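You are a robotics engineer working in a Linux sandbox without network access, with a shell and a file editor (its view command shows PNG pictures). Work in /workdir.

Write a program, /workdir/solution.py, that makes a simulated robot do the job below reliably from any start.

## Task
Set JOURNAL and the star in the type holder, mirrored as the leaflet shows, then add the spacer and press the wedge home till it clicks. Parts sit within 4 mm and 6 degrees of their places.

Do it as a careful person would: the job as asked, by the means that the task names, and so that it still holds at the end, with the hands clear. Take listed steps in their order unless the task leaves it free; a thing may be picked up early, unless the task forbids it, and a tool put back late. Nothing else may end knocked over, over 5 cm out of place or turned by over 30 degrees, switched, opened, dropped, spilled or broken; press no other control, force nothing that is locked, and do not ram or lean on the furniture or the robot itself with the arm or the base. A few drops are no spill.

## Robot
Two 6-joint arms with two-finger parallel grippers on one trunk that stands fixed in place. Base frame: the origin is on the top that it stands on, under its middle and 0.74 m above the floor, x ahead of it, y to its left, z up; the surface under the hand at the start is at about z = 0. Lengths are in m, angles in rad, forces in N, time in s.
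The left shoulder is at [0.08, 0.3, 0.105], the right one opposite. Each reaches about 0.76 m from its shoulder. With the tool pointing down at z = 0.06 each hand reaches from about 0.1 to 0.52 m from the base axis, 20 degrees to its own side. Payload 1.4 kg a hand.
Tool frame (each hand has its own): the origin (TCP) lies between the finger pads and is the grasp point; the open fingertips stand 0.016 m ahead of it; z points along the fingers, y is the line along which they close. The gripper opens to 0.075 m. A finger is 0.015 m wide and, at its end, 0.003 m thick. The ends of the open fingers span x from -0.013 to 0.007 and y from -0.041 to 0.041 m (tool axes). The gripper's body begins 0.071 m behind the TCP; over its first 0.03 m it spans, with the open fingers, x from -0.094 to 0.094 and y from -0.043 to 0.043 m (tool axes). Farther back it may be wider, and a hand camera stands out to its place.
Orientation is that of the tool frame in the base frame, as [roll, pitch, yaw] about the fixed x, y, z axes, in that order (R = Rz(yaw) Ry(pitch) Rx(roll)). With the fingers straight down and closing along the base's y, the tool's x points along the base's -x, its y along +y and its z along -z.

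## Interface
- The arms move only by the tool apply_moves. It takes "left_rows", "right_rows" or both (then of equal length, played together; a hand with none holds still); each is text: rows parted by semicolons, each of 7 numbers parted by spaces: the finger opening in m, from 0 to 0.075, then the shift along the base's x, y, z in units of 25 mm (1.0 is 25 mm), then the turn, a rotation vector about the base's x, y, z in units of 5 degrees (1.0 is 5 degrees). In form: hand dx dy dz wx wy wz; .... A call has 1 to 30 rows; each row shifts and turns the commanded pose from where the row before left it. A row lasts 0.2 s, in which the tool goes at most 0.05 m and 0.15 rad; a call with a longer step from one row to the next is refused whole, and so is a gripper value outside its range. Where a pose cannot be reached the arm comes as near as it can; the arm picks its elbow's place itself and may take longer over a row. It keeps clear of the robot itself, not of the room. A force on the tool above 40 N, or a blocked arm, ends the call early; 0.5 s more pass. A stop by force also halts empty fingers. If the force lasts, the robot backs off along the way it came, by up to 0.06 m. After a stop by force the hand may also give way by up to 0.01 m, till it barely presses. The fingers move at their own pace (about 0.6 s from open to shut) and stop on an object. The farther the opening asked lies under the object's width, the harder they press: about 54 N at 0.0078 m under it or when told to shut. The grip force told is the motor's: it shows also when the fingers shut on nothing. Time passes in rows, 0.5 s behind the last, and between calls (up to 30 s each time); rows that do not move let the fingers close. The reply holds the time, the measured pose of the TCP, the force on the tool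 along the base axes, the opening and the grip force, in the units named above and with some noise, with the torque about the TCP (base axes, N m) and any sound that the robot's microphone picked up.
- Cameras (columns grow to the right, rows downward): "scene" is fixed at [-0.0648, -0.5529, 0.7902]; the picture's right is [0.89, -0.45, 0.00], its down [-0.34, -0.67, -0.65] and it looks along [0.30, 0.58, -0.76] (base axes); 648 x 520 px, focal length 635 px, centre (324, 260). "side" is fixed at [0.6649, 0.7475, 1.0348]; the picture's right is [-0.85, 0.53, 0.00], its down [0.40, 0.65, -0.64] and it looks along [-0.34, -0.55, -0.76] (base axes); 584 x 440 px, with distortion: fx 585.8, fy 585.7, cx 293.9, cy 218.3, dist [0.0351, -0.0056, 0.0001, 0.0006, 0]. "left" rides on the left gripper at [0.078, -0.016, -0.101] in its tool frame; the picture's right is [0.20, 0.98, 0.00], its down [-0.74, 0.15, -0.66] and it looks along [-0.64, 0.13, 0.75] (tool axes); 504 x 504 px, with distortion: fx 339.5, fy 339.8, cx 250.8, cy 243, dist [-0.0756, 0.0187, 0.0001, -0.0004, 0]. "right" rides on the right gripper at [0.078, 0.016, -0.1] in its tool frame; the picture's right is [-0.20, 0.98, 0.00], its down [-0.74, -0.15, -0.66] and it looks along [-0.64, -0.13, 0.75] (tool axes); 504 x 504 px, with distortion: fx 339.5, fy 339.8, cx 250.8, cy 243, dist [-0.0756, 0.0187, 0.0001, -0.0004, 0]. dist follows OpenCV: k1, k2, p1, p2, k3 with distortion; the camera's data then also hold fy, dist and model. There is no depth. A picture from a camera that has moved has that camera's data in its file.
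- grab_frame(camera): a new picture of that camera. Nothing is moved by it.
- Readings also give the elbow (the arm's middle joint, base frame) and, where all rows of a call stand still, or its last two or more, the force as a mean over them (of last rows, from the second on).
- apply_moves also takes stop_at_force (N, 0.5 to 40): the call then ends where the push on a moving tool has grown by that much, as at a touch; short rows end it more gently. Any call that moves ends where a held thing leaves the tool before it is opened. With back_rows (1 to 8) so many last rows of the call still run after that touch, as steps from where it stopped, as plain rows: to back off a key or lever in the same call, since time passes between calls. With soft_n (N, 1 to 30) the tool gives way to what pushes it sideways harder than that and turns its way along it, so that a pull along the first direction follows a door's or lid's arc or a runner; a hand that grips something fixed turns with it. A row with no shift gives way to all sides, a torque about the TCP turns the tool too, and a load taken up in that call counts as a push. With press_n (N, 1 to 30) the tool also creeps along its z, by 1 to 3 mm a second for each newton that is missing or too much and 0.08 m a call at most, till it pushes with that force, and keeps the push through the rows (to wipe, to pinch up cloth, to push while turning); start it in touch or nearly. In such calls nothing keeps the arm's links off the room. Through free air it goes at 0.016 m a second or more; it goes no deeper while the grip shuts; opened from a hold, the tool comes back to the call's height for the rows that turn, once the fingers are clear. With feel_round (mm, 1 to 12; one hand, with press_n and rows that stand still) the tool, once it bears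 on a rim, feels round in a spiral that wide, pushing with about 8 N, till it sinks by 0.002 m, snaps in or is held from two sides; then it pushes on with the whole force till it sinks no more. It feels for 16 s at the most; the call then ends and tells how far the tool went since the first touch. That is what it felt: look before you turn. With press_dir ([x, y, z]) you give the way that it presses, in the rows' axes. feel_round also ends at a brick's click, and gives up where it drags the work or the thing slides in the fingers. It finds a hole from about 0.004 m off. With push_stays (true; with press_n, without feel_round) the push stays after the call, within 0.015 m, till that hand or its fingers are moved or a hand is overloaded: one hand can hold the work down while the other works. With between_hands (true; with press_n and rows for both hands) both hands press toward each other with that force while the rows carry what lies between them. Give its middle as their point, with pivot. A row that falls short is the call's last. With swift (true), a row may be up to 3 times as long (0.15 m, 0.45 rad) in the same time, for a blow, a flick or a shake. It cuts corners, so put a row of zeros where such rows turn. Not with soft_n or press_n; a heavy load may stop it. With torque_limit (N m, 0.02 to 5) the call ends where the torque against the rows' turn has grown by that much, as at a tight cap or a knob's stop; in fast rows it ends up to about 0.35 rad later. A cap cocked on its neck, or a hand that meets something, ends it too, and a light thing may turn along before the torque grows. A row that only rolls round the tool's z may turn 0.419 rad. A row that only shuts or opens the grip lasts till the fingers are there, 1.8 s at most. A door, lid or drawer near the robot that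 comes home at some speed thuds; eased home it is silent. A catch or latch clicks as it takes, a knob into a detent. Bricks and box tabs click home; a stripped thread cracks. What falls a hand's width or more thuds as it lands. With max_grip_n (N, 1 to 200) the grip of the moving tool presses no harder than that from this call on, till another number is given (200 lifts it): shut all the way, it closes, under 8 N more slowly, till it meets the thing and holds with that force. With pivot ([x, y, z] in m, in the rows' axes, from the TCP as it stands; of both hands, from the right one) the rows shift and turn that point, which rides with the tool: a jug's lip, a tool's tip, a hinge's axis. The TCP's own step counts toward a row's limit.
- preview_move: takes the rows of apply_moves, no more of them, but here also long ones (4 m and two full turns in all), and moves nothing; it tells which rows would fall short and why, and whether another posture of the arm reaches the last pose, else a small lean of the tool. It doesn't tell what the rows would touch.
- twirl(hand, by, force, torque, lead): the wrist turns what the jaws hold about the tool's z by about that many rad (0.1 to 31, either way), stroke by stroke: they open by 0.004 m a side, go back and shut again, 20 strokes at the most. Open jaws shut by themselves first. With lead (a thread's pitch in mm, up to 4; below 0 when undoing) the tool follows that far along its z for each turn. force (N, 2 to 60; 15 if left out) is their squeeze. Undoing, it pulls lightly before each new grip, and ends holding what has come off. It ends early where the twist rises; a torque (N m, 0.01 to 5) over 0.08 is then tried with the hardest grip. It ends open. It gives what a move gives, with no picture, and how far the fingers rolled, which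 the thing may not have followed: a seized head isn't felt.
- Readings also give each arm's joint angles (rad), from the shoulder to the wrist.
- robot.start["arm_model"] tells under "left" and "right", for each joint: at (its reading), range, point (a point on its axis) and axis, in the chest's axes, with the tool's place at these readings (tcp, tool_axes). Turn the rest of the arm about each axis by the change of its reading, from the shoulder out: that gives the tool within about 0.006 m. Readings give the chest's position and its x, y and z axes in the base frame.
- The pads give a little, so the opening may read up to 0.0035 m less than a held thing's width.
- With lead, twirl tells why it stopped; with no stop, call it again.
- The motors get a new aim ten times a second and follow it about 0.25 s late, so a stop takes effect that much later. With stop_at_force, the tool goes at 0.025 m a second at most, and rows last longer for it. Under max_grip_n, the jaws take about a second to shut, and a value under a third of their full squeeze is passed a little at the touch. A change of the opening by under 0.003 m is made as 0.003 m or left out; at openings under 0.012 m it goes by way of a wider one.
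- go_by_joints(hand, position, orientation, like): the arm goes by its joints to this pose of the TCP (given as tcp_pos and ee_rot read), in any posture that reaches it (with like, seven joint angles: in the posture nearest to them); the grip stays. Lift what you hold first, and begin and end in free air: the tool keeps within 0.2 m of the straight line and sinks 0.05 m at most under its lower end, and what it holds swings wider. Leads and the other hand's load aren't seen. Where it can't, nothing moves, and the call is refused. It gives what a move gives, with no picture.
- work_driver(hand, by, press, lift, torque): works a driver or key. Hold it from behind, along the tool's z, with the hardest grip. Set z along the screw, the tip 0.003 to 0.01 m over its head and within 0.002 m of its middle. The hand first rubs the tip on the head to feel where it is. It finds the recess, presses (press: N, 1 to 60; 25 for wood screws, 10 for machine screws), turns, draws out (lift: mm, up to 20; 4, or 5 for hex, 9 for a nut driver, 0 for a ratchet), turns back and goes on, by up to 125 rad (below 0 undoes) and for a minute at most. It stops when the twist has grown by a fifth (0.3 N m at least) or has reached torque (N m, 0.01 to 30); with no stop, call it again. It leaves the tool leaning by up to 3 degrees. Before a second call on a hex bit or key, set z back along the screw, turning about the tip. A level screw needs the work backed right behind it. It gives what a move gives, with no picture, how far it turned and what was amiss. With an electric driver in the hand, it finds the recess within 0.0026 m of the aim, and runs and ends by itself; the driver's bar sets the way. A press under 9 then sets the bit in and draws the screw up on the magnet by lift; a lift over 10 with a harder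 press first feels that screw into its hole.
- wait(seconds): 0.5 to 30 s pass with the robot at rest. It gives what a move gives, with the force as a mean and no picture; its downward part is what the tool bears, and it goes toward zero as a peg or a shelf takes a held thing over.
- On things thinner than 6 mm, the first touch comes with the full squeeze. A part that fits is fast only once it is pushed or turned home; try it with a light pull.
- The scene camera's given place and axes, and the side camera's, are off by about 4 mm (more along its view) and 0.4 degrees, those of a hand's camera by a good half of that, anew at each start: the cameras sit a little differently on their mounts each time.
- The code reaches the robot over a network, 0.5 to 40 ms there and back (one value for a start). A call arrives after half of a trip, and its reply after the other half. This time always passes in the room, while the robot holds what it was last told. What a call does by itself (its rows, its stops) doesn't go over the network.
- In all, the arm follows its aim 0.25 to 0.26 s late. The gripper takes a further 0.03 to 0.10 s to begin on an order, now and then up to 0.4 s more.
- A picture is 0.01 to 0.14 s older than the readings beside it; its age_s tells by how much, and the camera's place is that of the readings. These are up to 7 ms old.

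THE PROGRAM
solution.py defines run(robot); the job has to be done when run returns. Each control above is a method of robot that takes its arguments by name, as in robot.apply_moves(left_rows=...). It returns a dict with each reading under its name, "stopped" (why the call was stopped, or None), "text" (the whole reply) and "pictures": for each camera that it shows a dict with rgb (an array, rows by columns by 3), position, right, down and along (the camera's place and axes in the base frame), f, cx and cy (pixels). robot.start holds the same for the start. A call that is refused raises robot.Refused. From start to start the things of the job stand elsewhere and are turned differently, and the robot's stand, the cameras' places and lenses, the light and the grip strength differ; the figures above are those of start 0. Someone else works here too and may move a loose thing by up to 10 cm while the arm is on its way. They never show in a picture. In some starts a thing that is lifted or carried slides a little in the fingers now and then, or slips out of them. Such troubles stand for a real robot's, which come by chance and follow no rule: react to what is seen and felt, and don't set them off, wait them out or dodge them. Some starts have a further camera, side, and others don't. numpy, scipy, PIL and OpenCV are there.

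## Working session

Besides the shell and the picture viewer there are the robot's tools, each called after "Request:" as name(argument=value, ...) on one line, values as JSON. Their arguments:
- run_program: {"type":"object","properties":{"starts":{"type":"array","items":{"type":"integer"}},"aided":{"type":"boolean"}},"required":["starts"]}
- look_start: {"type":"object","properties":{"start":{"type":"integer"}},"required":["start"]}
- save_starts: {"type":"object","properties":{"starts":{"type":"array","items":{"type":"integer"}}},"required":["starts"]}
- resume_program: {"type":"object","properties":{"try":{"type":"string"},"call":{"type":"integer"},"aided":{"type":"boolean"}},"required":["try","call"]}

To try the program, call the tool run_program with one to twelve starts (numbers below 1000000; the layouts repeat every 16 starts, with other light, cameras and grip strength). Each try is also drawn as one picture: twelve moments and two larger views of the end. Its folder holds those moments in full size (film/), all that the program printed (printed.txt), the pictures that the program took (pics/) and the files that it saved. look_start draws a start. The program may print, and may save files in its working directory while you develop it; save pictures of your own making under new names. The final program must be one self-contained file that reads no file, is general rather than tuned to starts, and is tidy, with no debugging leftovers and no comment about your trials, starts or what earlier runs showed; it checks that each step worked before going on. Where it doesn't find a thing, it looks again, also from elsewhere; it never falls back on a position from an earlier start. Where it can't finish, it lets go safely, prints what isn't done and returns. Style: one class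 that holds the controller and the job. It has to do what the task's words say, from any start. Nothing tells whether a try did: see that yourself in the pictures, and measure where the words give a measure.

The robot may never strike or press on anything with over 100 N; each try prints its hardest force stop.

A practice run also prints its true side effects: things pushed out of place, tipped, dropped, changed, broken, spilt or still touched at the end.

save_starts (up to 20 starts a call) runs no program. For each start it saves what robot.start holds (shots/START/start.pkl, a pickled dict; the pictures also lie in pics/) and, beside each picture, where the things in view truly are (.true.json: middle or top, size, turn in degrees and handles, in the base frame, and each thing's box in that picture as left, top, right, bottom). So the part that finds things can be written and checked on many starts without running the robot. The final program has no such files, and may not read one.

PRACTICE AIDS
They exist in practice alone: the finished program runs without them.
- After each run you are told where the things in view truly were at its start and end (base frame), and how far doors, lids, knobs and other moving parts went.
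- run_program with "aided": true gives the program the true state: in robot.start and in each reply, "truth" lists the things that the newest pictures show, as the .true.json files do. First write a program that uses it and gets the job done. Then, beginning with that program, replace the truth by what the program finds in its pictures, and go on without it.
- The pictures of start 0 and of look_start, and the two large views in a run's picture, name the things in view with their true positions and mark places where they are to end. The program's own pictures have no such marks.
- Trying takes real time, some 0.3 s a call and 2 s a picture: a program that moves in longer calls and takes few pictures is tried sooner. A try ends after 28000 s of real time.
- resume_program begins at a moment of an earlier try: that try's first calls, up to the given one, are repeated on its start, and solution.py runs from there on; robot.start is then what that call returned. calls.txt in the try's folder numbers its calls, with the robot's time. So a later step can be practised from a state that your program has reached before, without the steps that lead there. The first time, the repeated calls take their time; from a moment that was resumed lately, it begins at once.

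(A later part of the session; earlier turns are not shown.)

View /workdir/tmp/a.png

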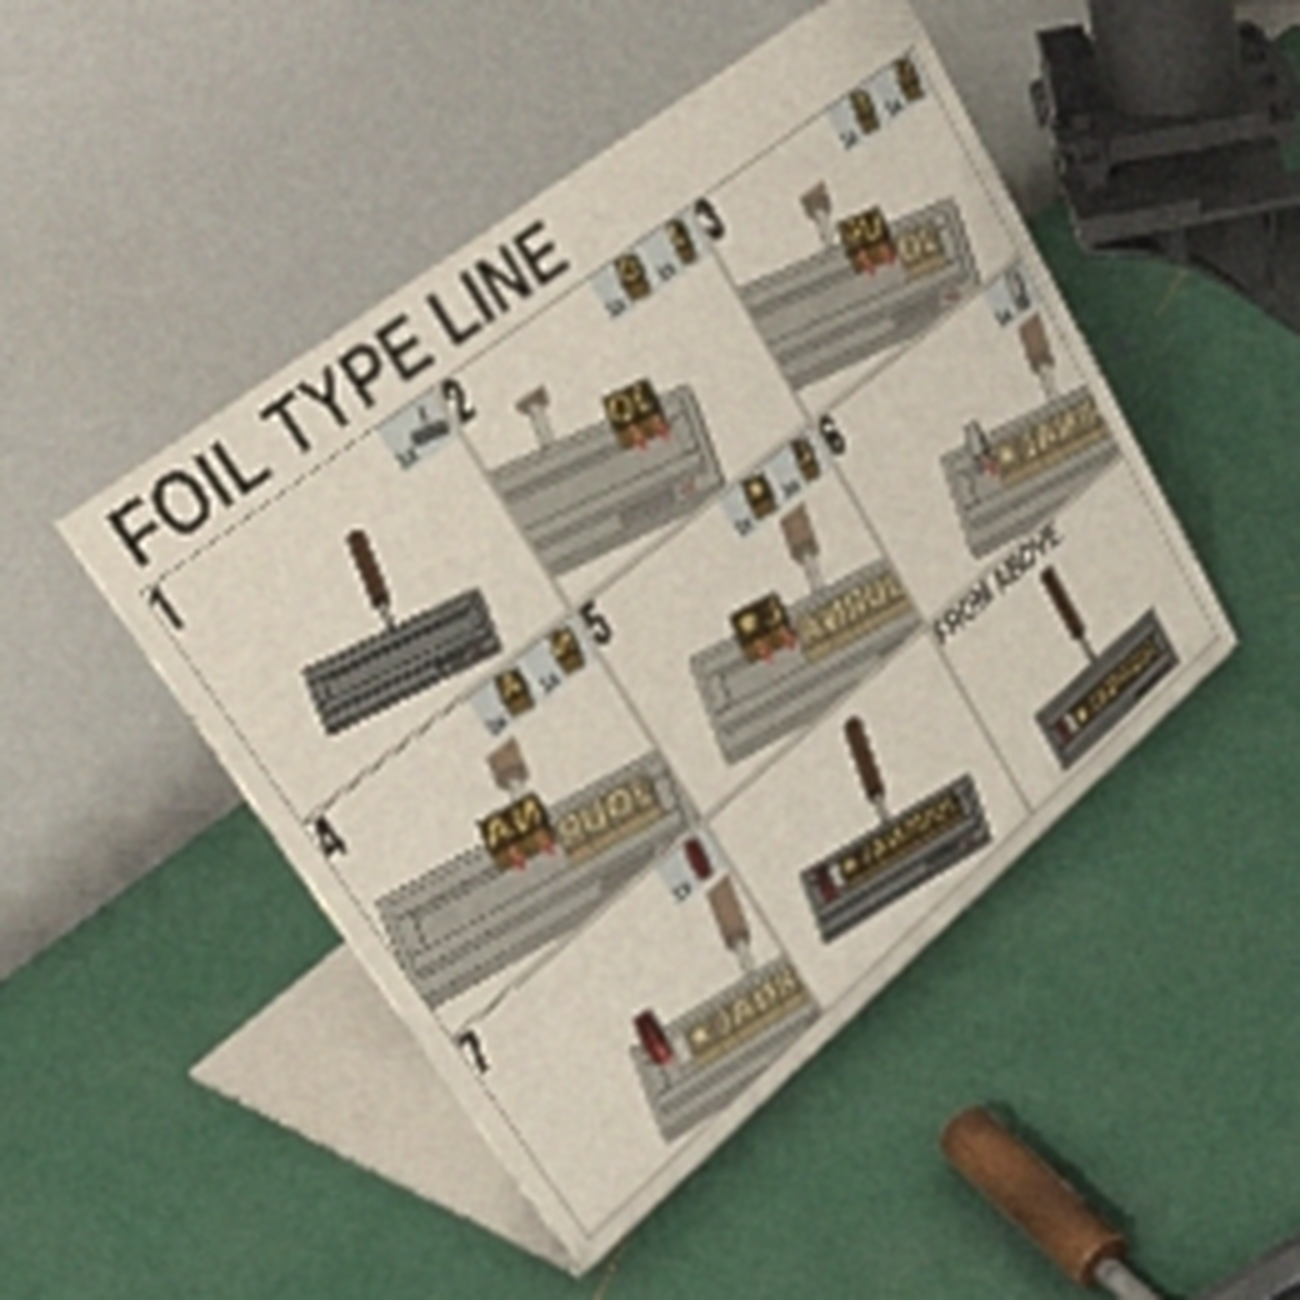

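View /workdir/runs/002_start1/pics/000_scene.png

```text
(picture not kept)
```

```bash
cd /workdir; cat > solution.py <<'EOF'
import numpy as np, pickle, time
from scipy.spatial.transform import Rotation as Rot

def down(yaw, lean=0.0):
    # yaw: direction in which the camera looks (-tool x); lean tips the fingers that way
    return (Rot.from_euler('z', yaw) * Rot.from_euler('y', np.pi - lean)).as_matrix()

def run(robot):
    log=[]
    s=robot.start
    cmd={h:(np.array(s[h+'_tcp_pos']),Rot.from_euler('xyz',s[h+'_ee_rot']).as_matrix()) for h in('left','right')}
    def go(h,p,R,g=0.075,**k):
        p0,R0=cmd[h]
        d=np.array(p)-p0; w=Rot.from_matrix(R@R0.T).as_rotvec()
        n=int(max(1,np.ceil(np.linalg.norm(d)/0.03),np.ceil(np.linalg.norm(w)/0.12)))
        row=' '.join('%.4f'%v for v in [g,*(d/n/0.025),*(w/n/np.radians(5))])
        t=time.time()
        r=robot.apply_moves(**{h+'_rows':';'.join([row]*n)},**k)
        cmd[h]=(np.array(p),R)
        Rm=Rot.from_euler('xyz',r[h+'_ee_rot']).as_matrix()
        print('go',h,np.round(p,4),'err',np.round((np.array(r[h+'_tcp_pos'])-p)*1000,1),np.degrees(Rot.from_matrix(Rm@R.T).as_rotvec()).round(2),r[h+'_force'],r['stopped'],list(r.get('pictures',{})),r['time'],round(time.time()-t,2))
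        return r
    def pic(c):
        t=time.time()
        r=robot.grab_frame(camera=c)
        log.append(r)
        print('pic',c,r.get('time'),round(time.time()-t,2))
        return r
    r=go('right',[0.3,-0.2,0.15],down(0.5)); print(r['text']); print(r.keys())
    r=pic('right'); print(r['text']); print(r.keys())
    go('right',[0.3,-0.2,0.15],down(0.5))
    go('right',[0.3,-0.2,0.15],down(0.5))
    for i in range(4): go('right',[0.3+0.001*(i+1),-0.2,0.15],down(0.5))
    go('right',[0.27,-0.0,0.2],down(1.2)); pic('right')
    go('right',[0.21,0.0,0.1],down(1.57)); pic('right')
    go('right',[0.21,0.0,0.05],down(1.57)); pic('right')
    go('right',[0.21,0.12,0.05],down(1.57)); pic('right')
    go('right',[0.21,0.12,0.05],down(0.0)); pic('right')
    go('right',[0.21,-0.03,0.05],down(0.0)); pic('right')
    go('right',[0.21,-0.03,0.05],down(-1.0)); pic('right')
    go('right',[0.3,0.0,0.18],down(0.1,0.5)); pic('right')
    go('right',[0.40,0.0,0.12],down(0.1,0.6)); pic('right')
    go('right',[0.42,-0.02,0.08],down(0.1,0.6)); pic('right')
    go('right',[0.40,0.1,0.10],down(0.1,0.6)); pic('right')
    go('right',[0.3,-0.1,0.15],down(0.1,0.0))
    go('right',[0.291,-0.281,0.04],down(np.radians(-13),0.0)); pic('right')
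    go('right',[0.291,-0.281,0.04],down(np.radians(77),0.0)); pic('right')
    go('right',[0.291,-0.281,0.04],down(np.radians(-103),0.0)); pic('right')
    go('right',[0.291,-0.281,0.06],down(np.radians(0),0.0))
    print(robot.preview_move(right_rows='0.075 12 0 0 0 0 0;0.075 3 0 0 0 0 0')['text'])
    pic('scene')
    pickle.dump(log,open('log.pkl','wb'))
EOF
```

```text
(no output)
```

Request:
run_program(starts=[0], aided=true)

```text
start 0: the program ran to its end; ended at 36 s after 40 calls; force stops 0; side effects: none; picture: runs/003_start0/film.png
truly, at the start (base frame, m): type holder middle [0.257, 0.054, 0.012], turned -92.0 degrees; brass letter middle [0.274, -0.348, 0.012], turned 154.0 degrees; brass letter middle [0.395, -0.204, 0.012], turned -131.0 degrees; brass letter middle [0.097, 0.151, 0.012], turned -86.0 degrees; brass letter middle [0.27, -0.106, 0.012], turned -58.0 degrees; brass letter middle [0.231, 0.29, 0.012], turned -155.0 degrees; brass letter middle [0.414, 0.325, 0.012], turned 175.0 degrees; brass letter middle [0.396, 0.077, 0.012], turned -102.0 degrees; brass star middle [0.207, 0.226, 0.012], turned 34.0 degrees; silver spacer middle [0.121, -0.18, 0.01], turned -124.0 degrees; red wedge middle [0.291, -0.281, 0.008], turned -13.0 degrees; leaflet middle [0.604, 0.085, 0.133], turned -84.0 degrees
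truly, at the end (base frame, m): type holder middle [0.256, 0.088, 0.012], turned -93.0 degrees; brass letter middle [0.274, -0.348, 0.012], turned 154.0 degrees; brass letter middle [0.395, -0.204, 0.012], turned -131.0 degrees; brass letter middle [0.097, 0.151, 0.012], turned -86.0 degrees; brass letter middle [0.25, -0.132, 0.012], turned -42.0 degrees; brass letter middle [0.231, 0.29, 0.012], turned -155.0 degrees; brass letter middle [0.414, 0.325, 0.012], turned 175.0 degrees; brass letter middle [0.396, 0.077, 0.012], turned -102.0 degrees; brass star middle [0.207, 0.226, 0.012], turned 34.0 degrees; silver spacer middle [0.121, -0.18, 0.01], turned -124.0 degrees; red wedge middle [0.291, -0.281, 0.008], turned -13.0 degrees; leaflet middle [0.604, 0.085, 0.133], turned -84.0 degrees
, -1.8] None [] 5.3 0.33
go right [ 0.304 -0.2    0.15 ] err [ 0.4  1.6 -1. ] [ 0.36  0.   -0.14] [-0.2, 0.3, -0.4] None [] 6.0 0.47
go right [ 0.27 -0.    0.2 ] err [  19.7 -113.2  -29.8] [  0.6   -0.14 -23.05] [-1.1, -2.5, -2.7] None [] 7.4 0.6
pic right None 0.45
go right [0.21 0.   0.1 ] err [  20.  -114.1  -30.1] [  0.07   0.32 -23.17] [0.1, 0.2, 0.5] None [] 8.8 0.62
pic right None 0.47
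go right [0.21 0.   0.05] err [  20.8 -112.5  -28.3] [ 5.300e-01 -1.000e-02 -2.306e+01] [0.6, -0.2, 1.6] None [] 9.7 0.46
pic right None 0.45
go right [0.21 0.12 0.05] err [  12.3 -163.3  -19.8] [-11.47  -0.51 -20.84] [-1.7, -10.0, 1.7] None [] 11.1 0.88
pic right None 0.53
go right [0.21 0.12 0.05] err [ -31.9 -167.6   -5.6] [-13.16   9.19 -17.31] [-5.4, -6.8, 10.3] None [] 14.5 2.51
pic right None 0.42
go right [ 0.21 -0.03  0.05] err [  19.9 -108.1  -29.7] [  0.7    0.39 -22.78] [1.4, 1.6, 0.2] None [] 16.1 1.03
pic right None 0.41
go right [ 0.21 -0.03  0.05] err [  21.2 -112.8  -29.8] [ -0.13  -0.15 -23.07] [0.9, 1.3, 1.2] None [] 18.5 1.5
pic right None 0.58
go right [0.3  0.   0.18] err [  18.  -113.3  -31. ] [ 10.74   1.12 -20.43] [-0.2, -1.5, 0.0] None [] 21.1 1.11
pic right None 0.53
go right [0.4  0.   0.12] err [  17.4 -113.2  -30.4] [ 12.25   1.35 -19.04] [1.9, 2.0, 0.3] None [] 22.5 0.64
pic right None 0.45
go right [ 0.42 -0.02  0.08] err [  19.8 -112.2  -27.2] [ 12.84   0.83 -18.84] [0.7, 0.6, 0.6] None [] 23.5 0.46
pic right None 0.44
go right [0.4 0.1 0.1] err [  19.9 -115.   -29.2] [ 13.08   1.03 -18.73] [-1.5, -1.7, -1.4] None [] 25.0 0.69
pic right None 0.55
go right [ 0.3  -0.1   0.15] err [  18.6 -114.   -33.7] [ -0.49   0.05 -22.95] [-1.7, -0.2, -0.8] None [] 27.2 0.94
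go right [ 0.291 -0.281  0.04 ] err [  20.4 -103.8  -23.5] [  1.66  -0.74 -22.27] [-1.8, 3.8, 4.1] None [] 29.4 0.93
pic right None 0.42
go right [ 0.291 -0.281  0.04 ] err [  39.7 -108.6  -22.7] [  2.41  -4.18 -23.07] [4.8, 2.8, 8.0] None [] 32.9 1.7
pic right None 0.5
go right [ 0.291 -0.281  0.04 ] err [  29.  -102.5  -23.9] [   3.5     2.27 -151.07] [0.5, 3.4, 6.5] None [] 35.3 1.2
pic right None 0.44
go right [ 0.291 -0.281  0.06 ] err [  29.  -102.1  -44.1] [ -0.27  -3.25 106.26] [1.3, 2.1, 4.9] None [] 36.1 0.4
right hand would fall short: row 1, 2 (row 1: joint 4 at its end (1 is at the shoulder); short by 0.027 m and 0.0 rad; no clear posture reaches the last pose from here; it does with the tool turned by [0.14, -0.506, 0.0] rad about the base axes)
pic scene None 0.43
```

```bash
cd /workdir; ls runs/003_start0 runs/003_start0/pics | head -30; head -c 4500 runs/003_start0/printed.txt; cut -c1-250 runs/003_start0/calls.txt | head -14
```

```text
runs/003_start0:
calls.txt
film
film.png
log.pkl
pics
printed.txt
solution.py

runs/003_start0/pics:
000_left.json
000_left.png
000_right.json
000_right.png
000_scene.json
000_scene.png
000_side.json
000_side.png
002_right.json
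002_right.png
011_right.json
011_right.png
013_right.json
013_right.png
015_right.json
015_right.png
018_right.json
018_right.png
020_right.json
020_right.png
go right [ 0.3  -0.2   0.15] err [ 2.   1.6 -1.4] [ 0.23  0.13 -0.25] [1.7, 1.9, 1.6] None [] 1.6 0.72
time: 1.6
left_tcp_pos: [0.3966, 0.2969, 0.11]
left_ee_rot: [-3.138, -0.026, -3.14]
left_force: [0.2, -1.4, -0.5]
left_moment: [0.02, 0.0, -0.01]
left_grip_width: 0.075
left_finger_force: 0.0
left_joint angles: [0.007, 0.45, 0.0, 1.337, 1.382, 1.567, 0.009]
left_elbow: [0.1951, 0.2989, 0.3431]
right_tcp_pos: [0.302, -0.1984, 0.1486]
right_ee_rot: [3.137, 0.0, -2.646]
right_force: [1.7, 1.9, 1.6]
right_moment: [0.06, 0.02, 0.0]
right_grip_width: 0.075
right_finger_force: 0.0
right_joint angles: [0.408, 0.133, 0.0, 1.59, 1.419, 1.566, -0.087]
right_elbow: [0.1098, -0.278, 0.3671]
right joints allow a turn about the tool's z of: [2.269, -2.094]
chest position: [-0.0001, 0.0001, 0.1054]
chest axes: [[1.0, 0.0, 0.0], [0.0, 1.0, 0.0], [0.0, 0.0, 1.0]]
dict_keys(['stopped', 'text', 'time', 'left_tcp_pos', 'left_ee_rot', 'left_force', 'left_moment', 'left_grip_width', 'left_finger_force', 'left_joint angles', 'left_elbow', 'right_tcp_pos', 'right_ee_rot', 'right_force', 'right_moment', 'right_grip_width', 'right_finger_force', 'right_joint angles', 'right_elbow', "right joints allow a turn about the tool's z of", 'chest position', 'chest axes', 'truth', 'pictures'])
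pic right None 0.4
taken
dict_keys(['stopped', 'text', 'taken', 'truth', 'pictures'])
go right [ 0.3  -0.2   0.15] err [ 2.   1.5 -1.5] [ 0.23  0.13 -0.25] [0.2, 0.6, 0.8] None [] 2.4 0.35
go right [ 0.3  -0.2   0.15] err [ 2.   1.4 -1.5] [ 0.23  0.13 -0.25] [0.7, 0.4, -0.4] None [] 3.1 0.33
go right [ 0.301 -0.2    0.15 ] err [ 0.9  1.6 -1.6] [ 0.23  0.13 -0.25] [0.1, 0.1, 0.0] None [] 3.8 0.36
go right [ 0.302 -0.2    0.15 ] err [ 0.1  1.3 -1.6] [ 0.23  0.13 -0.25] [0.0, 0.6, -0.8] None [] 4.6 0.33
go right [ 0.303 -0.2    0.15 ] err [-0.1  1.6 -0.9] [ 0.34  0.05 -0.08] [-0.6, -0.9, -1.8] None [] 5.3 0.33
go right [ 0.304 -0.2    0.15 ] err [ 0.4  1.6 -1. ] [ 0.36  0.   -0.14] [-0.2, 0.3, -0.4] None [] 6.0 0.47
go right [ 0.27 -0.    0.2 ] err [  19.7 -113.2  -29.8] [  0.6   -0.14 -23.05] [-1.1, -2.5, -2.7] None [] 7.4 0.6
pic right None 0.45
go right [0.21 0.   0.1 ] err [  20.  -114.1  -30.1] [  0.07   0.32 -23.17] [0.1, 0.2, 0.5] None [] 8.8 0.62
pic right None 0.47
go right [0.21 0.   0.05] err [  20.8 -112.5  -28.3] [ 5.300e-01 -1.000e-02 -2.306e+01] [0.6, -0.2, 1.6] None [] 9.7 0.46
pic right None 0.45
go right [0.21 0.12 0.05] err [  12.3 -163.3  -19.8] [-11.47  -0.51 -20.84] [-1.7, -10.0, 1.7] None [] 11.1 0.88
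pic right None 0.53
go right [0.21 0.12 0.05] err [ -31.9 -167.6   -5.6] [-13.16   9.19 -17.31] [-5.4, -6.8, 10.3] None [] 14.5 2.51
pic right None 0.42
go right [ 0.21 -0.03  0.05] err [  19.9 -108.1  -29.7] [  0.7    0.39 -22.78] [1.4, 1.6, 0.2] None [] 16.1 1.03
pic right None 0.41
go right [ 0.21 -0.03  0.05] err [  21.2 -112.8  -29.8] [ -0.13  -0.15 -23.07] [0.9, 1.3, 1.2] None [] 18.5 1.5
pic right None 0.58
go right [0.3  0.   0.18] err [  18.  -113.3  -31. ] [ 10.74   1.12 -20.43] [-0.2, -1.5, 0.0] None [] 21.1 1.11
pic right None 0.53
go right [0.4  0.   0.12] err [  17.4 -113.2  -30.4] [ 12.25   1.35 -19.04] [1.9, 2.0, 0.3] None [] 22.5 0.64
pic right None 0.45
go right [ 0.42 -0.02  0.08] err [  19.8 -112.2  -27.2] [ 12.84   0.83 -18.84] [0.7, 0.6, 0.6] None [] 23.5 0.46
pic right None 0.44
go right [0.4 0.1 0.1] err [  19.9 -115.   -29.2] [ 13.08   1.03 -18.73] [-1.5, -1.7, -1.4] None [] 25.0 0.69
pic right None 0.55
go right [ 0.3  -0.1   0.15] err [  18.6 -114.   -33.7] [ -0.49   0.05 -22.95] [-1.7, -0.2, -0.8] None [] 27.2 0.94
go right [ 0.291 -0.281  0.04 ] err [  20.4 -103.8  -23.5] [  1.66  -0.74 -22.27] [-1.8, 3.8, 4.1] None [] 29.4 0.93
pic right None 0.42
go right [ 0.291 -0.281  0.04 ] err [  39.7 -108.6  -22.7] [  2.41  -4.18 -23.07] [4.8, 2.8, 8.0] None [] 32.9 1.7
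pic right None 0.5
go right [ 0.291 -0.281  0.04 ] err [  29.  -102.5  -23.9] [   3.5     2.27 -151.07] [0.5, 3.4, 6.5] None [] 35.3 1.2
pic right None 0.44
go right [ 0.291 -0.281  0.06 ] err [  29.  -102.1  -44.1] [ -0.27  -3.25 106.26] [1.3, 2.1, 4.9] None [] 36.1 0.4
right hand would fall short: row 1, 2 (row 1: joint 4 at its end (1 is at the shoulder); short by 0.027 m and 0.0 rad; no clear posture reaches the last pose from here; it does with the tool turned by [0.14, -0.506, 0.0] rad about the base axes)
pic scene None 0.43
1 1.6 s apply_moves
2 1.6 s grab_frame
3 2.4 s apply_moves
4 3.1 s apply_moves
5 3.8 s apply_moves
6 4.6 s apply_moves
7 5.3 s apply_moves
8 6.0 s apply_moves
9 7.4 s apply_moves
10 7.4 s grab_frame
11 8.8 s apply_moves
12 8.8 s grab_frame
13 9.7 s apply_moves
14 9.8 s grab_frame
```

View /workdir/runs/003_start0/film.png

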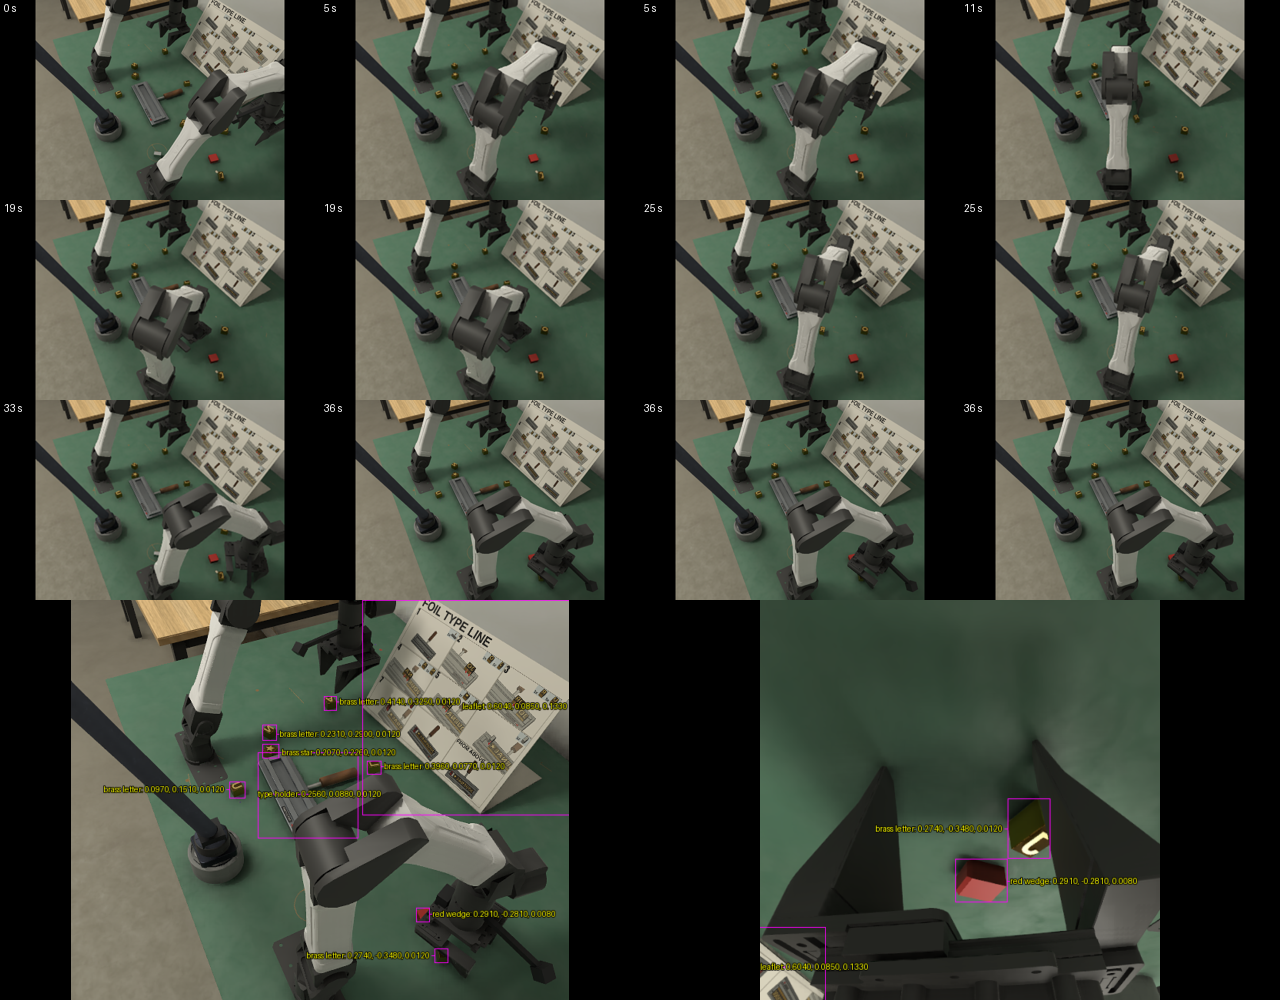

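```bash
cd /workdir; python3 - <<'EOF'
s=open('solution.py').read()
a=s.index("    r=go('right',[0.3,-0.2,0.15],down(0.5)); print")
s=s[:a]+'''    go('right',[0.304,-0.2,0.15],down(0.5))
    r=go('right',[0.27,-0.0,0.2],down(1.2)); print(r['text'])
    print(robot.preview_move(right_rows='0.075 0 1 0 0 0 0;0.075 0 1 0 0 0 0'))
    print([m for m in dir(robot) if not m.startswith('_')])
'''
open('solution.py','w').write(s)
EOF
```

```text
(no output)
```

Request:
run_program(starts=[0])

```text
start 0: the program ran to its end; ended at 3 s after 3 calls; force stops 0; side effects: none; picture: runs/004_start0/film.png
truly, at the start (base frame, m): type holder middle [0.257, 0.054, 0.012], turned -92.0 degrees; brass letter middle [0.274, -0.348, 0.012], turned 154.0 degrees; brass letter middle [0.395, -0.204, 0.012], turned -131.0 degrees; brass letter middle [0.097, 0.151, 0.012], turned -86.0 degrees; brass letter middle [0.27, -0.106, 0.012], turned -58.0 degrees; brass letter middle [0.231, 0.29, 0.012], turned -155.0 degrees; brass letter middle [0.414, 0.325, 0.012], turned 175.0 degrees; brass letter middle [0.396, 0.077, 0.012], turned -102.0 degrees; brass star middle [0.207, 0.226, 0.012], turned 34.0 degrees; silver spacer middle [0.121, -0.18, 0.01], turned -124.0 degrees; red wedge middle [0.291, -0.281, 0.008], turned -13.0 degrees; leaflet middle [0.604, 0.085, 0.133], turned -84.0 degrees
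truly, at the end (base frame, m): type holder middle [0.257, 0.054, 0.012], turned -92.0 degrees; brass letter middle [0.274, -0.348, 0.012], turned 154.0 degrees; brass letter middle [0.395, -0.204, 0.012], turned -131.0 degrees; brass letter middle [0.097, 0.151, 0.012], turned -86.0 degrees; brass letter middle [0.27, -0.106, 0.012], turned -58.0 degrees; brass letter middle [0.231, 0.29, 0.012], turned -155.0 degrees; brass letter middle [0.414, 0.325, 0.012], turned 175.0 degrees; brass letter middle [0.396, 0.077, 0.012], turned -102.0 degrees; brass star middle [0.207, 0.226, 0.012], turned 34.0 degrees; silver spacer middle [0.121, -0.18, 0.01], turned -124.0 degrees; red wedge middle [0.291, -0.281, 0.008], turned -13.0 degrees; leaflet middle [0.604, 0.085, 0.133], turned -84.0 degrees
go right [ 0.304 -0.2    0.15 ] err [ 2.4  1.1 -1. ] [ 0.31 -0.03 -0.54] [1.8, 2.5, 1.6] None [] 1.7 0.8
go right [ 0.27 -0.    0.2 ] err [  19.8 -112.1  -29.6] [  0.63  -0.3  -22.77] [-0.7, -0.9, -0.5] None [] 3.0 0.63
time: 3.0
left_tcp_pos: [0.3966, 0.2969, 0.11]
left_ee_rot: [-3.138, -0.028, -3.14]
left_force: [0.2, 1.4, 0.6]
left_moment: [0.02, -0.01, 0.0]
left_grip_width: 0.075
left_finger_force: 0.0
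left_joint angles: [0.007, 0.45, 0.0, 1.337, 1.382, 1.567, 0.009]
left_elbow: [0.1951, 0.2989, 0.3431]
right_tcp_pos: [0.2898, -0.1121, 0.1704]
right_ee_rot: [3.14, 0.012, -2.339]
right_force: [-0.7, -0.9, -0.5]
right_moment: [-0.01, 0.01, 0.01]
right_grip_width: 0.075
right_finger_force: 0.0
right_joint angles: [0.7, 0.271, 0.0, 1.332, 1.525, 1.567, -0.103]
right_elbow: [0.1289, -0.242, 0.3588]
right hand out of reach, approached as far as the arm can: row 4 (row 4: joint 4 at its end (1 is at the shoulder); short by 0.027 m and 0.087 rad)
right joints allow a turn about the tool's z of: [2.269, -1.92]
chest position: [-0.0001, 0.0001, 0.1054]
chest axes: [[1.0, 0.0, 0.0], [0.0, 1.0, 0.0], [0.0, 0.0, 1.0]]
{'stopped': None, 'text': 'right hand would fall short: row 1, 2 (row 1: joint 4 at its end (1 is at the shoulder); short by 0.013 m and 0.0 rad; no clear posture reaches the last pose from here; it does with the tool turned by [0.262, 0.0, 0.0] rad about the base axes)', 'right hand would fall short': 'row 1, 2 (row 1: joint 4 at its end (1 is at the shoulder); short by 0.013 m and 0.0 rad; no clear posture reaches the last pose from here; it does with the tool turned by [0.262, 0.0, 0.0] rad about the base axes)', 'pictures': {}}
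['Refused', 'start']
```

```bash
cd /workdir; cat > mont.py <<'EOF'
import sys
from PIL import Image, ImageDraw
def mont(files,out,cols=3,scale=1.0):
    ims=[Image.open(f).convert('RGB') if isinstance(f,str) else Image.fromarray(f) for f in files]
    ims=[im.resize((int(im.width*scale),int(im.height*scale)),Image.LANCZOS) for im in ims]
    w=max(i.width for i in ims);h=max(i.height for i in ims)
    W=Image.new('RGB',(w*cols,h*((len(ims)+cols-1)//cols)))
    for k,im in enumerate(ims):
        W.paste(im,(w*(k%cols),h*(k//cols)))
        if isinstance(files[k],str): ImageDraw.Draw(W).text((w*(k%cols)+3,h*(k//cols)+3),files[k].split('/')[-1],fill=(255,255,0))
    W.save(out)
if __name__=='__main__':
    mont(sys.argv[4:],sys.argv[1],int(sys.argv[2]),float(sys.argv[3]))
EOF
ls runs/003_start0/pics/*.png | tr '\n' ' '; python3 mont.py tmp/a.png 3 1 runs/003_start0/pics/{011,013,015,026,028,030}_right.png; python3 -c "
import pickle
l=pickle.load(open('runs/003_start0/log.pkl','rb'))
print(l[1]['truth']); print({k:v for k,v in l[1]['pictures']['right'].items() if k!='rgb'})"
```

```text
runs/003_start0/pics/000_left.png runs/003_start0/pics/000_right.png runs/003_start0/pics/000_scene.png runs/003_start0/pics/000_side.png runs/003_start0/pics/002_right.png runs/003_start0/pics/011_right.png runs/003_start0/pics/013_right.png runs/003_start0/pics/015_right.png runs/003_start0/pics/018_right.png runs/003_start0/pics/020_right.png runs/003_start0/pics/022_right.png runs/003_start0/pics/025_right.png runs/003_start0/pics/027_right.png runs/003_start0/pics/029_right.png runs/003_start0/pics/031_right.png runs/003_start0/pics/034_right.png runs/003_start0/pics/037_right.png runs/003_start0/pics/040_right.png runs/003_start0/pics/042_right.png runs/003_start0/pics/045_scene.png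 [{'name': 'type holder', 'centre': [0.257, 0.054, 0.012], 'size': [0.234, 0.192, 0.023], 'yaw': -92.0, 'tilt': 0, 'foot_top_z': [0.0, 0.023]}, {'name': 'brass letter', 'centre': [0.274, -0.348, 0.012], 'size': [0.015, 0.025, 0.023], 'yaw': 154.0, 'tilt': 0, 'foot_top_z': [0.0, 0.023]}, {'name': 'brass letter', 'centre': [0.395, -0.204, 0.012], 'size': [0.022, 0.025, 0.023], 'yaw': -131.0, 'tilt': 0, 'foot_top_z': [0.0, 0.023]}, {'name': 'brass letter', 'centre': [0.097, 0.151, 0.012], 'size': [0.02, 0.025, 0.023], 'yaw': -86.0, 'tilt': 0, 'foot_top_z': [0.0, 0.023]}, {'name': 'brass letter', 'centre': [0.27, -0.106, 0.012], 'size': [0.019, 0.025, 0.023], 'yaw': -58.0, 'tilt': 0, 'foot_top_z': [0.0, 0.023]}, {'name': 'brass letter', 'centre': [0.231, 0.29, 0.012], 'size': [0.021, 0.025, 0.023], 'yaw': -155.0, 'tilt': 0, 'foot_top_z': [0.0, 0.023]}, {'name': 'brass letter', 'centre': [0.414, 0.325, 0.012], 'size': [0.024, 0.025, 0.023], 'yaw': 175.0, 'tilt': 0, 'foot_top_z': [0.0, 0.023]}, {'name': 'brass letter', 'centre': [0.396, 0.077, 0.012], 'size': [0.016, 0.025, 0.023], 'yaw': -102.0, 'tilt': 0, 'foot_top_z': [0.0, 0.023]}, {'name': 'brass star', 'centre': [0.207, 0.226, 0.012], 'size': [0.025, 0.025, 0.023], 'yaw': 34.0, 'tilt': 0, 'foot_top_z': [0.0, 0.023]}, {'name': 'silver spacer', 'centre': [0.121, -0.18, 0.01], 'size': [0.013, 0.025, 0.019], 'yaw': -124.0, 'tilt': 0, 'foot_top_z': [0.0, 0.019]}, {'name': 'red wedge', 'centre': [0.291, -0.281, 0.008], 'size': [0.016, 0.025, 0.03], 'yaw': -13.0, 'tilt': 90, 'foot_top_z': [0.0, 0.016]}, {'name': 'leaflet', 'centre': [0.604, 0.085, 0.133], 'size': [0.42, 0.193, 0.265], 'yaw': -84.0, 'tilt': 0, 'foot_top_z': [0.0, 0.265]}]
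{'position': array([ 0.2236, -0.1593,  0.2693]), 'right': array([-0.5592,  0.829 ,  0.0064]), 'down': array([0.6215, 0.4141, 0.6651]), 'along': array([ 0.5486,  0.376 , -0.7467]), 'f': 339.5, 'cx': 250.8, 'cy': 243.0, 'fy': 339.8, 'dist': array([-0.0756,  0.0187,  0.0001, -0.0004,  0.    ]), 'model': 'radial', 'age_s': 0.129}Traceback (most recent call last):
  File "/workdir/mont.py", line 13, in <module>
    mont(sys.argv[4:],sys.argv[1],int(sys.argv[2]),float(sys.argv[3]))
    ~~~~^^^^^^^^^^^^^^^^^^^^^^^^^^^^^^^^^^^^^^^^^^^^^^^^^^^^^^^^^^^^^^
  File "/workdir/mont.py", line 4, in mont
    ims=[Image.open(f).convert('RGB') if isinstance(f,str) else Image.fromarray(f) for f in files]
         ~~~~~~~~~~^^^
    fp = builtins.open(filename, "rb")
FileNotFoundError: [Errno 2] No such file or directory: 'runs/003_start0/pics/026_right.png'
```

View /workdir/tmp/a.png

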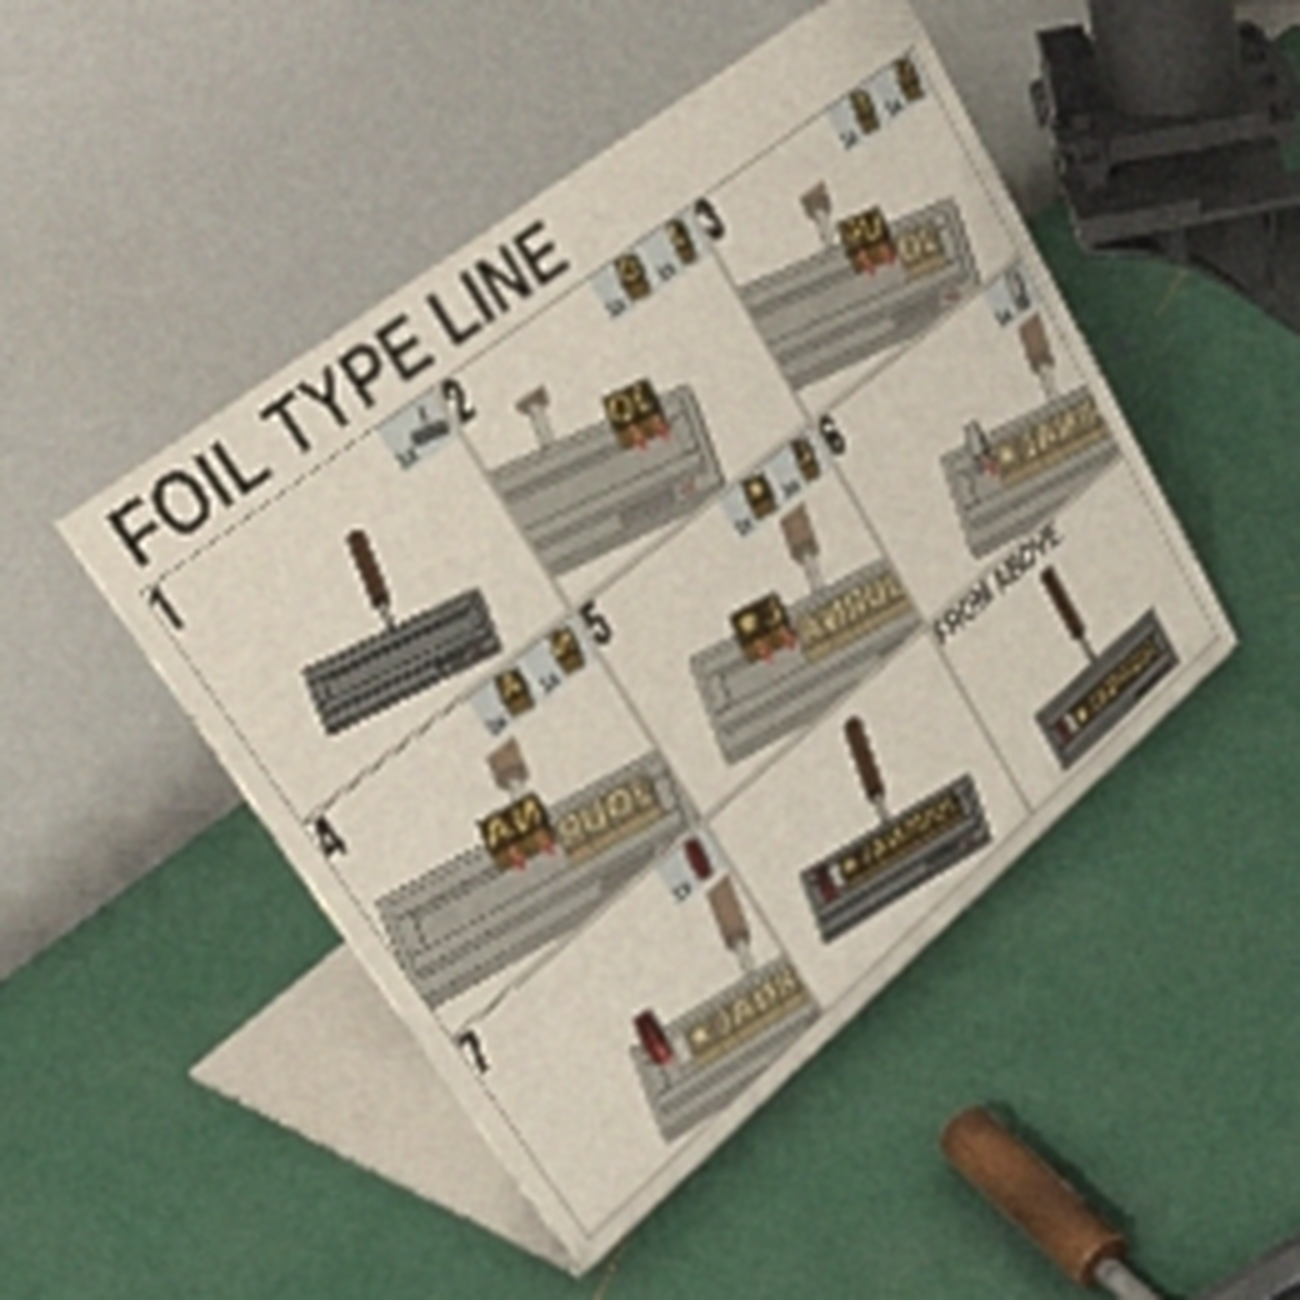

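```bash
cd /workdir; cat > kin0.py <<'EOF'
import numpy as np, pickle, time
from scipy.spatial.transform import Rotation as Rot
def rz(a): c,s=np.cos(a),np.sin(a); return np.array([[c,-s,0],[s,c,0],[0,0,1.]])
def ry(a): c,s=np.cos(a),np.sin(a); return np.array([[c,0,s],[0,1,0],[-s,0,c]])
def rx(a): c,s=np.cos(a),np.sin(a); return np.array([[1,0,0],[0,c,-s],[0,s,c]])
def T(R,p):
    M=np.eye(4);M[:3,:3]=R;M[:3,3]=p;return M
def down(yaw,lean=0.0): return rz(yaw)@ry(np.pi-lean)
class Kin:
    def __init__(s,start,h):
        m=start['arm_model'][h]; ix=[0,1,3,4,5,6]
        q=np.array(m['at'])[ix]; P=np.array(m['point'])[ix]+[0,0,start['chest position'][2]]; A=np.array(m['axis'])[ix]
        s.lim=np.array(m['range'])[ix]; s.sg=np.sign(A[0,2])
        s.base=P[0]*[1,1,0]
        loc=(P-s.base)@rz(s.sg*q[0])
        s.sh=loc[1,[0,2]]
        s.l1=np.linalg.norm(loc[2]-loc[1]); d=loc[3]-loc[2]; s.l2=np.linalg.norm(d); s.bend=q[1]+q[2]-np.arctan2(d[0],d[2])
        s.l3=(ry(q[1]+q[2]+q[3]).T@(loc[4]-loc[3]))[2]
        s.off=np.zeros(3); M=s.fk(q)
        s.off=M[:3,:3].T@(np.array(m['tcp'])+[0,0,start['chest position'][2]]-M[:3,3])
    def fk(s,q):
        a,b,c=q[1],q[1]+q[2]-s.bend,q[1]+q[2]+q[3]
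        w=s.sh+s.l1*np.array([np.sin(a),np.cos(a)])+s.l2*np.array([np.sin(b),np.cos(b)])+s.l3*np.array([np.sin(c),np.cos(c)])
        R0=rz(s.sg*q[0]); R=R0@ry(c)@rx(s.sg*(q[4]-np.pi/2))@rz(s.sg*q[5])
        return T(R,s.base+R0@[w[0],0,w[1]]+R@s.off)
    def ik(s,M):
        R=M[:3,:3]; w=M[:3,3]-R@s.off-s.base
        az=np.arctan2(w[1],w[0]); L=rz(az).T@R
        c=np.arctan2(L[0,2],L[2,2])%(2*np.pi); t=-np.arcsin(L[1,2]); K=(ry(c)@rx(t)).T@L
        roll=np.arctan2(K[1,0],K[0,0])
        d=np.array([np.hypot(w[0],w[1]),w[2]])-s.sh-s.l3*np.array([np.sin(c),np.cos(c)])
        n=np.linalg.norm(d); ce=(n*n-s.l1**2-s.l2**2)/(2*s.l1*s.l2)
        if abs(ce)>1: return None
        e=np.arccos(ce); a=np.arctan2(d[0],d[1])-np.arctan2(s.l2*np.sin(e),s.l1+s.l2*ce)
        return np.array([s.sg*az,a,e+s.bend,c-a-e-s.bend,np.pi/2+s.sg*t,s.sg*roll])
    def margin(s,q): return -1 if q is None else min((q-s.lim[:,0]).min(),(s.lim[:,1]-q).min())
def meas(r,h): return T(Rot.from_euler('xyz',r[h+'_ee_rot']).as_matrix(),r[h+'_tcp_pos'])
def joints(r,h): return np.array(r[h+'_joint angles'])[[0,1,3,4,5,6]]
class Bot:
    def __init__(s,robot):
        s.robot=robot; s.r=robot.start; s.k={h:Kin(s.r,h) for h in('left','right')}
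        s.cmd={h:meas(s.r,h) for h in s.k}; s.log=[]; s.g={h:0.075 for h in s.k}
    def play(s,h,poses,verbose=False,**k):
        for i in range(0,len(poses),30):
            rows=[]
            for M in poses[i:i+30]:
                C=s.cmd[h]; d=M[:3,3]-C[:3,3]; w=Rot.from_matrix(M[:3,:3]@C[:3,:3].T).as_rotvec()
                rows.append(' '.join('%.5f'%v for v in [s.g[h],*(d/0.025),*(w/np.radians(5))])); s.cmd[h]=M
            s.r=r=s.robot.apply_moves(**{h+'_rows':';'.join(rows)},**k)
            extra=[l for l in r['text'].split('\n') if not l.startswith(('left_','right_','chest','time')) and 'allow a turn' not in l]
            if verbose or extra or r['stopped']:
                Mm=meas(r,h); print(h,'t',r['time'],'at',Mm[:3,3].round(4),'err',((Mm[:3,3]-M[:3,3])*1e3).round(1),np.degrees(Rot.from_matrix(Mm[:3,:3]@M[:3,:3].T).as_rotvec()).round(2),'F',r[h+'_force'],'g',r[h+'_grip_width'],r[h+'_finger_force'],r['stopped'],extra)
            if r['stopped'] or 'out of reach' in r['text']: s.cmd[h]=meas(r,h); break
        return r
    def goj(s,h,M,**kw):
        k=s.k[h]; q0=k.ik(s.cmd[h]); q1=k.ik(M)
        if k.margin(q1)<0.01: print('unreachable',M[:3,3],q1); return None
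        n=1
        while True:
            P=[k.fk(q0+(q1-q0)*i/n) for i in range(n+1)]
            if all(np.linalg.norm(a[:3,3]-b[:3,3])<0.04 and Rot.from_matrix(a[:3,:3].T@b[:3,:3]).magnitude()<0.14 for a,b in zip(P,P[1:])): break
            n+=1
        return s.play(h,P[1:]+[P[-1]],**kw)
    def gol(s,h,M,step=0.02,hold=1,**kw):
        C=s.cmd[h]; d=M[:3,3]-C[:3,3]; w=Rot.from_matrix(M[:3,:3]@C[:3,:3].T).as_rotvec()
        n=int(max(1,np.ceil(np.linalg.norm(d)/step),np.ceil(np.linalg.norm(w)/0.12)))
        return s.play(h,[T(Rot.from_rotvec(w*i/n).as_matrix()@C[:3,:3],C[:3,3]+d*i/n) for i in range(1,n+1)]+[M]*hold,**kw)
    def pic(s,c,tag=''):
        r=s.robot.grab_frame(camera=c)
        s.log.append(dict(cam=c,pic=r['pictures'][c],read={k:v for k,v in s.r.items() if k not in('pictures','text')},cmd=dict(s.cmd),truth=r.get('truth'),tag=tag))
        return r['pictures'][c]
    def save(s): pickle.dump(s.log,open('log.pkl','wb'))
EOF
python3 - <<'EOF'
from kin0 import *
np.set_printoptions(suppress=True,precision=4,linewidth=200)
for i in (0,2,7,10):
  s=pickle.load(open(f'shots/{i}/start.pkl','rb'))
  for h in('left','right'):
    k=Kin(s,h); print(k.sh,k.l1.round(4),k.l2.round(4),k.bend.round(4),k.l3.round(4),k.off); q=joints(s,h)
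    print('   ',(k.fk(q)-meas(s,h))[:3,3],np.abs(k.fk(q)-meas(s,h))[:3,:3].max().round(4),k.ik(meas(s,h))-q)
EOF
cat > body.py <<'EOF'
def run(robot):
    b=Bot(robot); h='right'; D=np.radians
    def v(p,yaw,lean=0,tag=''):
        if b.goj(h,T(down(D(yaw),D(lean)),p),verbose=True): b.pic(h,tag)
    v([0.25,-0.08,0.14],70)
    v([0.2,0.0,0.14],90)
    v([0.2,0.05,0.10],90)
    v([0.2,-0.03,0.04],90)
    v([0.2,0.12,0.04],90)
    v([0.2,0.12,0.04],0)
    v([0.2,0.05,0.10],0)
    v([0.2,-0.02,0.04],0)
    v([0.2,-0.02,0.04],-40)
    v([0.2,0.05,0.10],180)
    v([0.4,0.02,0.2],10,35)
    v([0.47,0.0,0.12],10,35)
    v([0.47,0.1,0.12],10,35)
    v([0.3,-0.2,0.12],10,0)
    for a in (-13,77,-103):
        v([0.291,-0.281,0.04],a)
    v([0.2,-0.2,0.12],30,0)
    v([0.121,-0.18,0.04],56,0)
    b.save()
EOF
cat kin0.py body.py > solution.py
```

```text
[0.02   0.1054] 0.264 0.2523 0.2403 0.074 [0.044  0.     0.1663]
    [-0.0001  0.0002  0.0002] 0.0024 [ 0.0008 -0.0009  0.0018 -0.0024  0.     -0.0016]
[0.02   0.1054] 0.264 0.2523 0.2401 0.0739 [ 0.0441 -0.      0.1663]
    [-0.     -0.0001  0.0004] 0.0006 [ 0.0003  0.0006  0.001  -0.001  -0.0001 -0.0001]
[0.02   0.1048] 0.264 0.2522 0.2402 0.074 [0.044  0.     0.1663]
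    [ 0.     -0.0002 -0.    ] 0.0005 [-0.0004  0.0007 -0.0011  0.0006 -0.0004 -0.0009]
[0.02   0.1048] 0.264 0.2522 0.24 0.074 [ 0.044  -0.      0.1663]
    [-0.0002  0.0001  0.0002] 0.0006 [-0.0002  0.0003  0.0001 -0.0009  0.0001 -0.0008]
[0.02  0.105] 0.264 0.2522 0.2401 0.0739 [ 0.0439 -0.      0.1663]
    [-0.0002 -0.0004  0.0002] 0.0016 [-0.0016 -0.0006  0.0016 -0.0024 -0.001   0.    ]
[0.02  0.105] 0.264 0.2523 0.2402 0.074 [0.0441 0.     0.1663]
    [-0.0003  0.0002  0.0001] 0.0007 [ 0.0002  0.0008 -0.0008 -0.0003 -0.0006 -0.0003]
[0.02   0.1051] 0.264 0.2522 0.2403 0.0739 [ 0.044  -0.      0.1664]
    [-0.0001 -0.0002  0.    ] 0.0007 [ 0.      0.0014 -0.0018  0.0011 -0.0001 -0.0005]
[0.02   0.1051] 0.2641 0.2523 0.24 0.074 [0.044  0.     0.1662]
    [-0.0002  0.0005 -0.0003] 0.0024 [-0.0018 -0.0016  0.0003 -0.0011 -0.     -0.0012]
```

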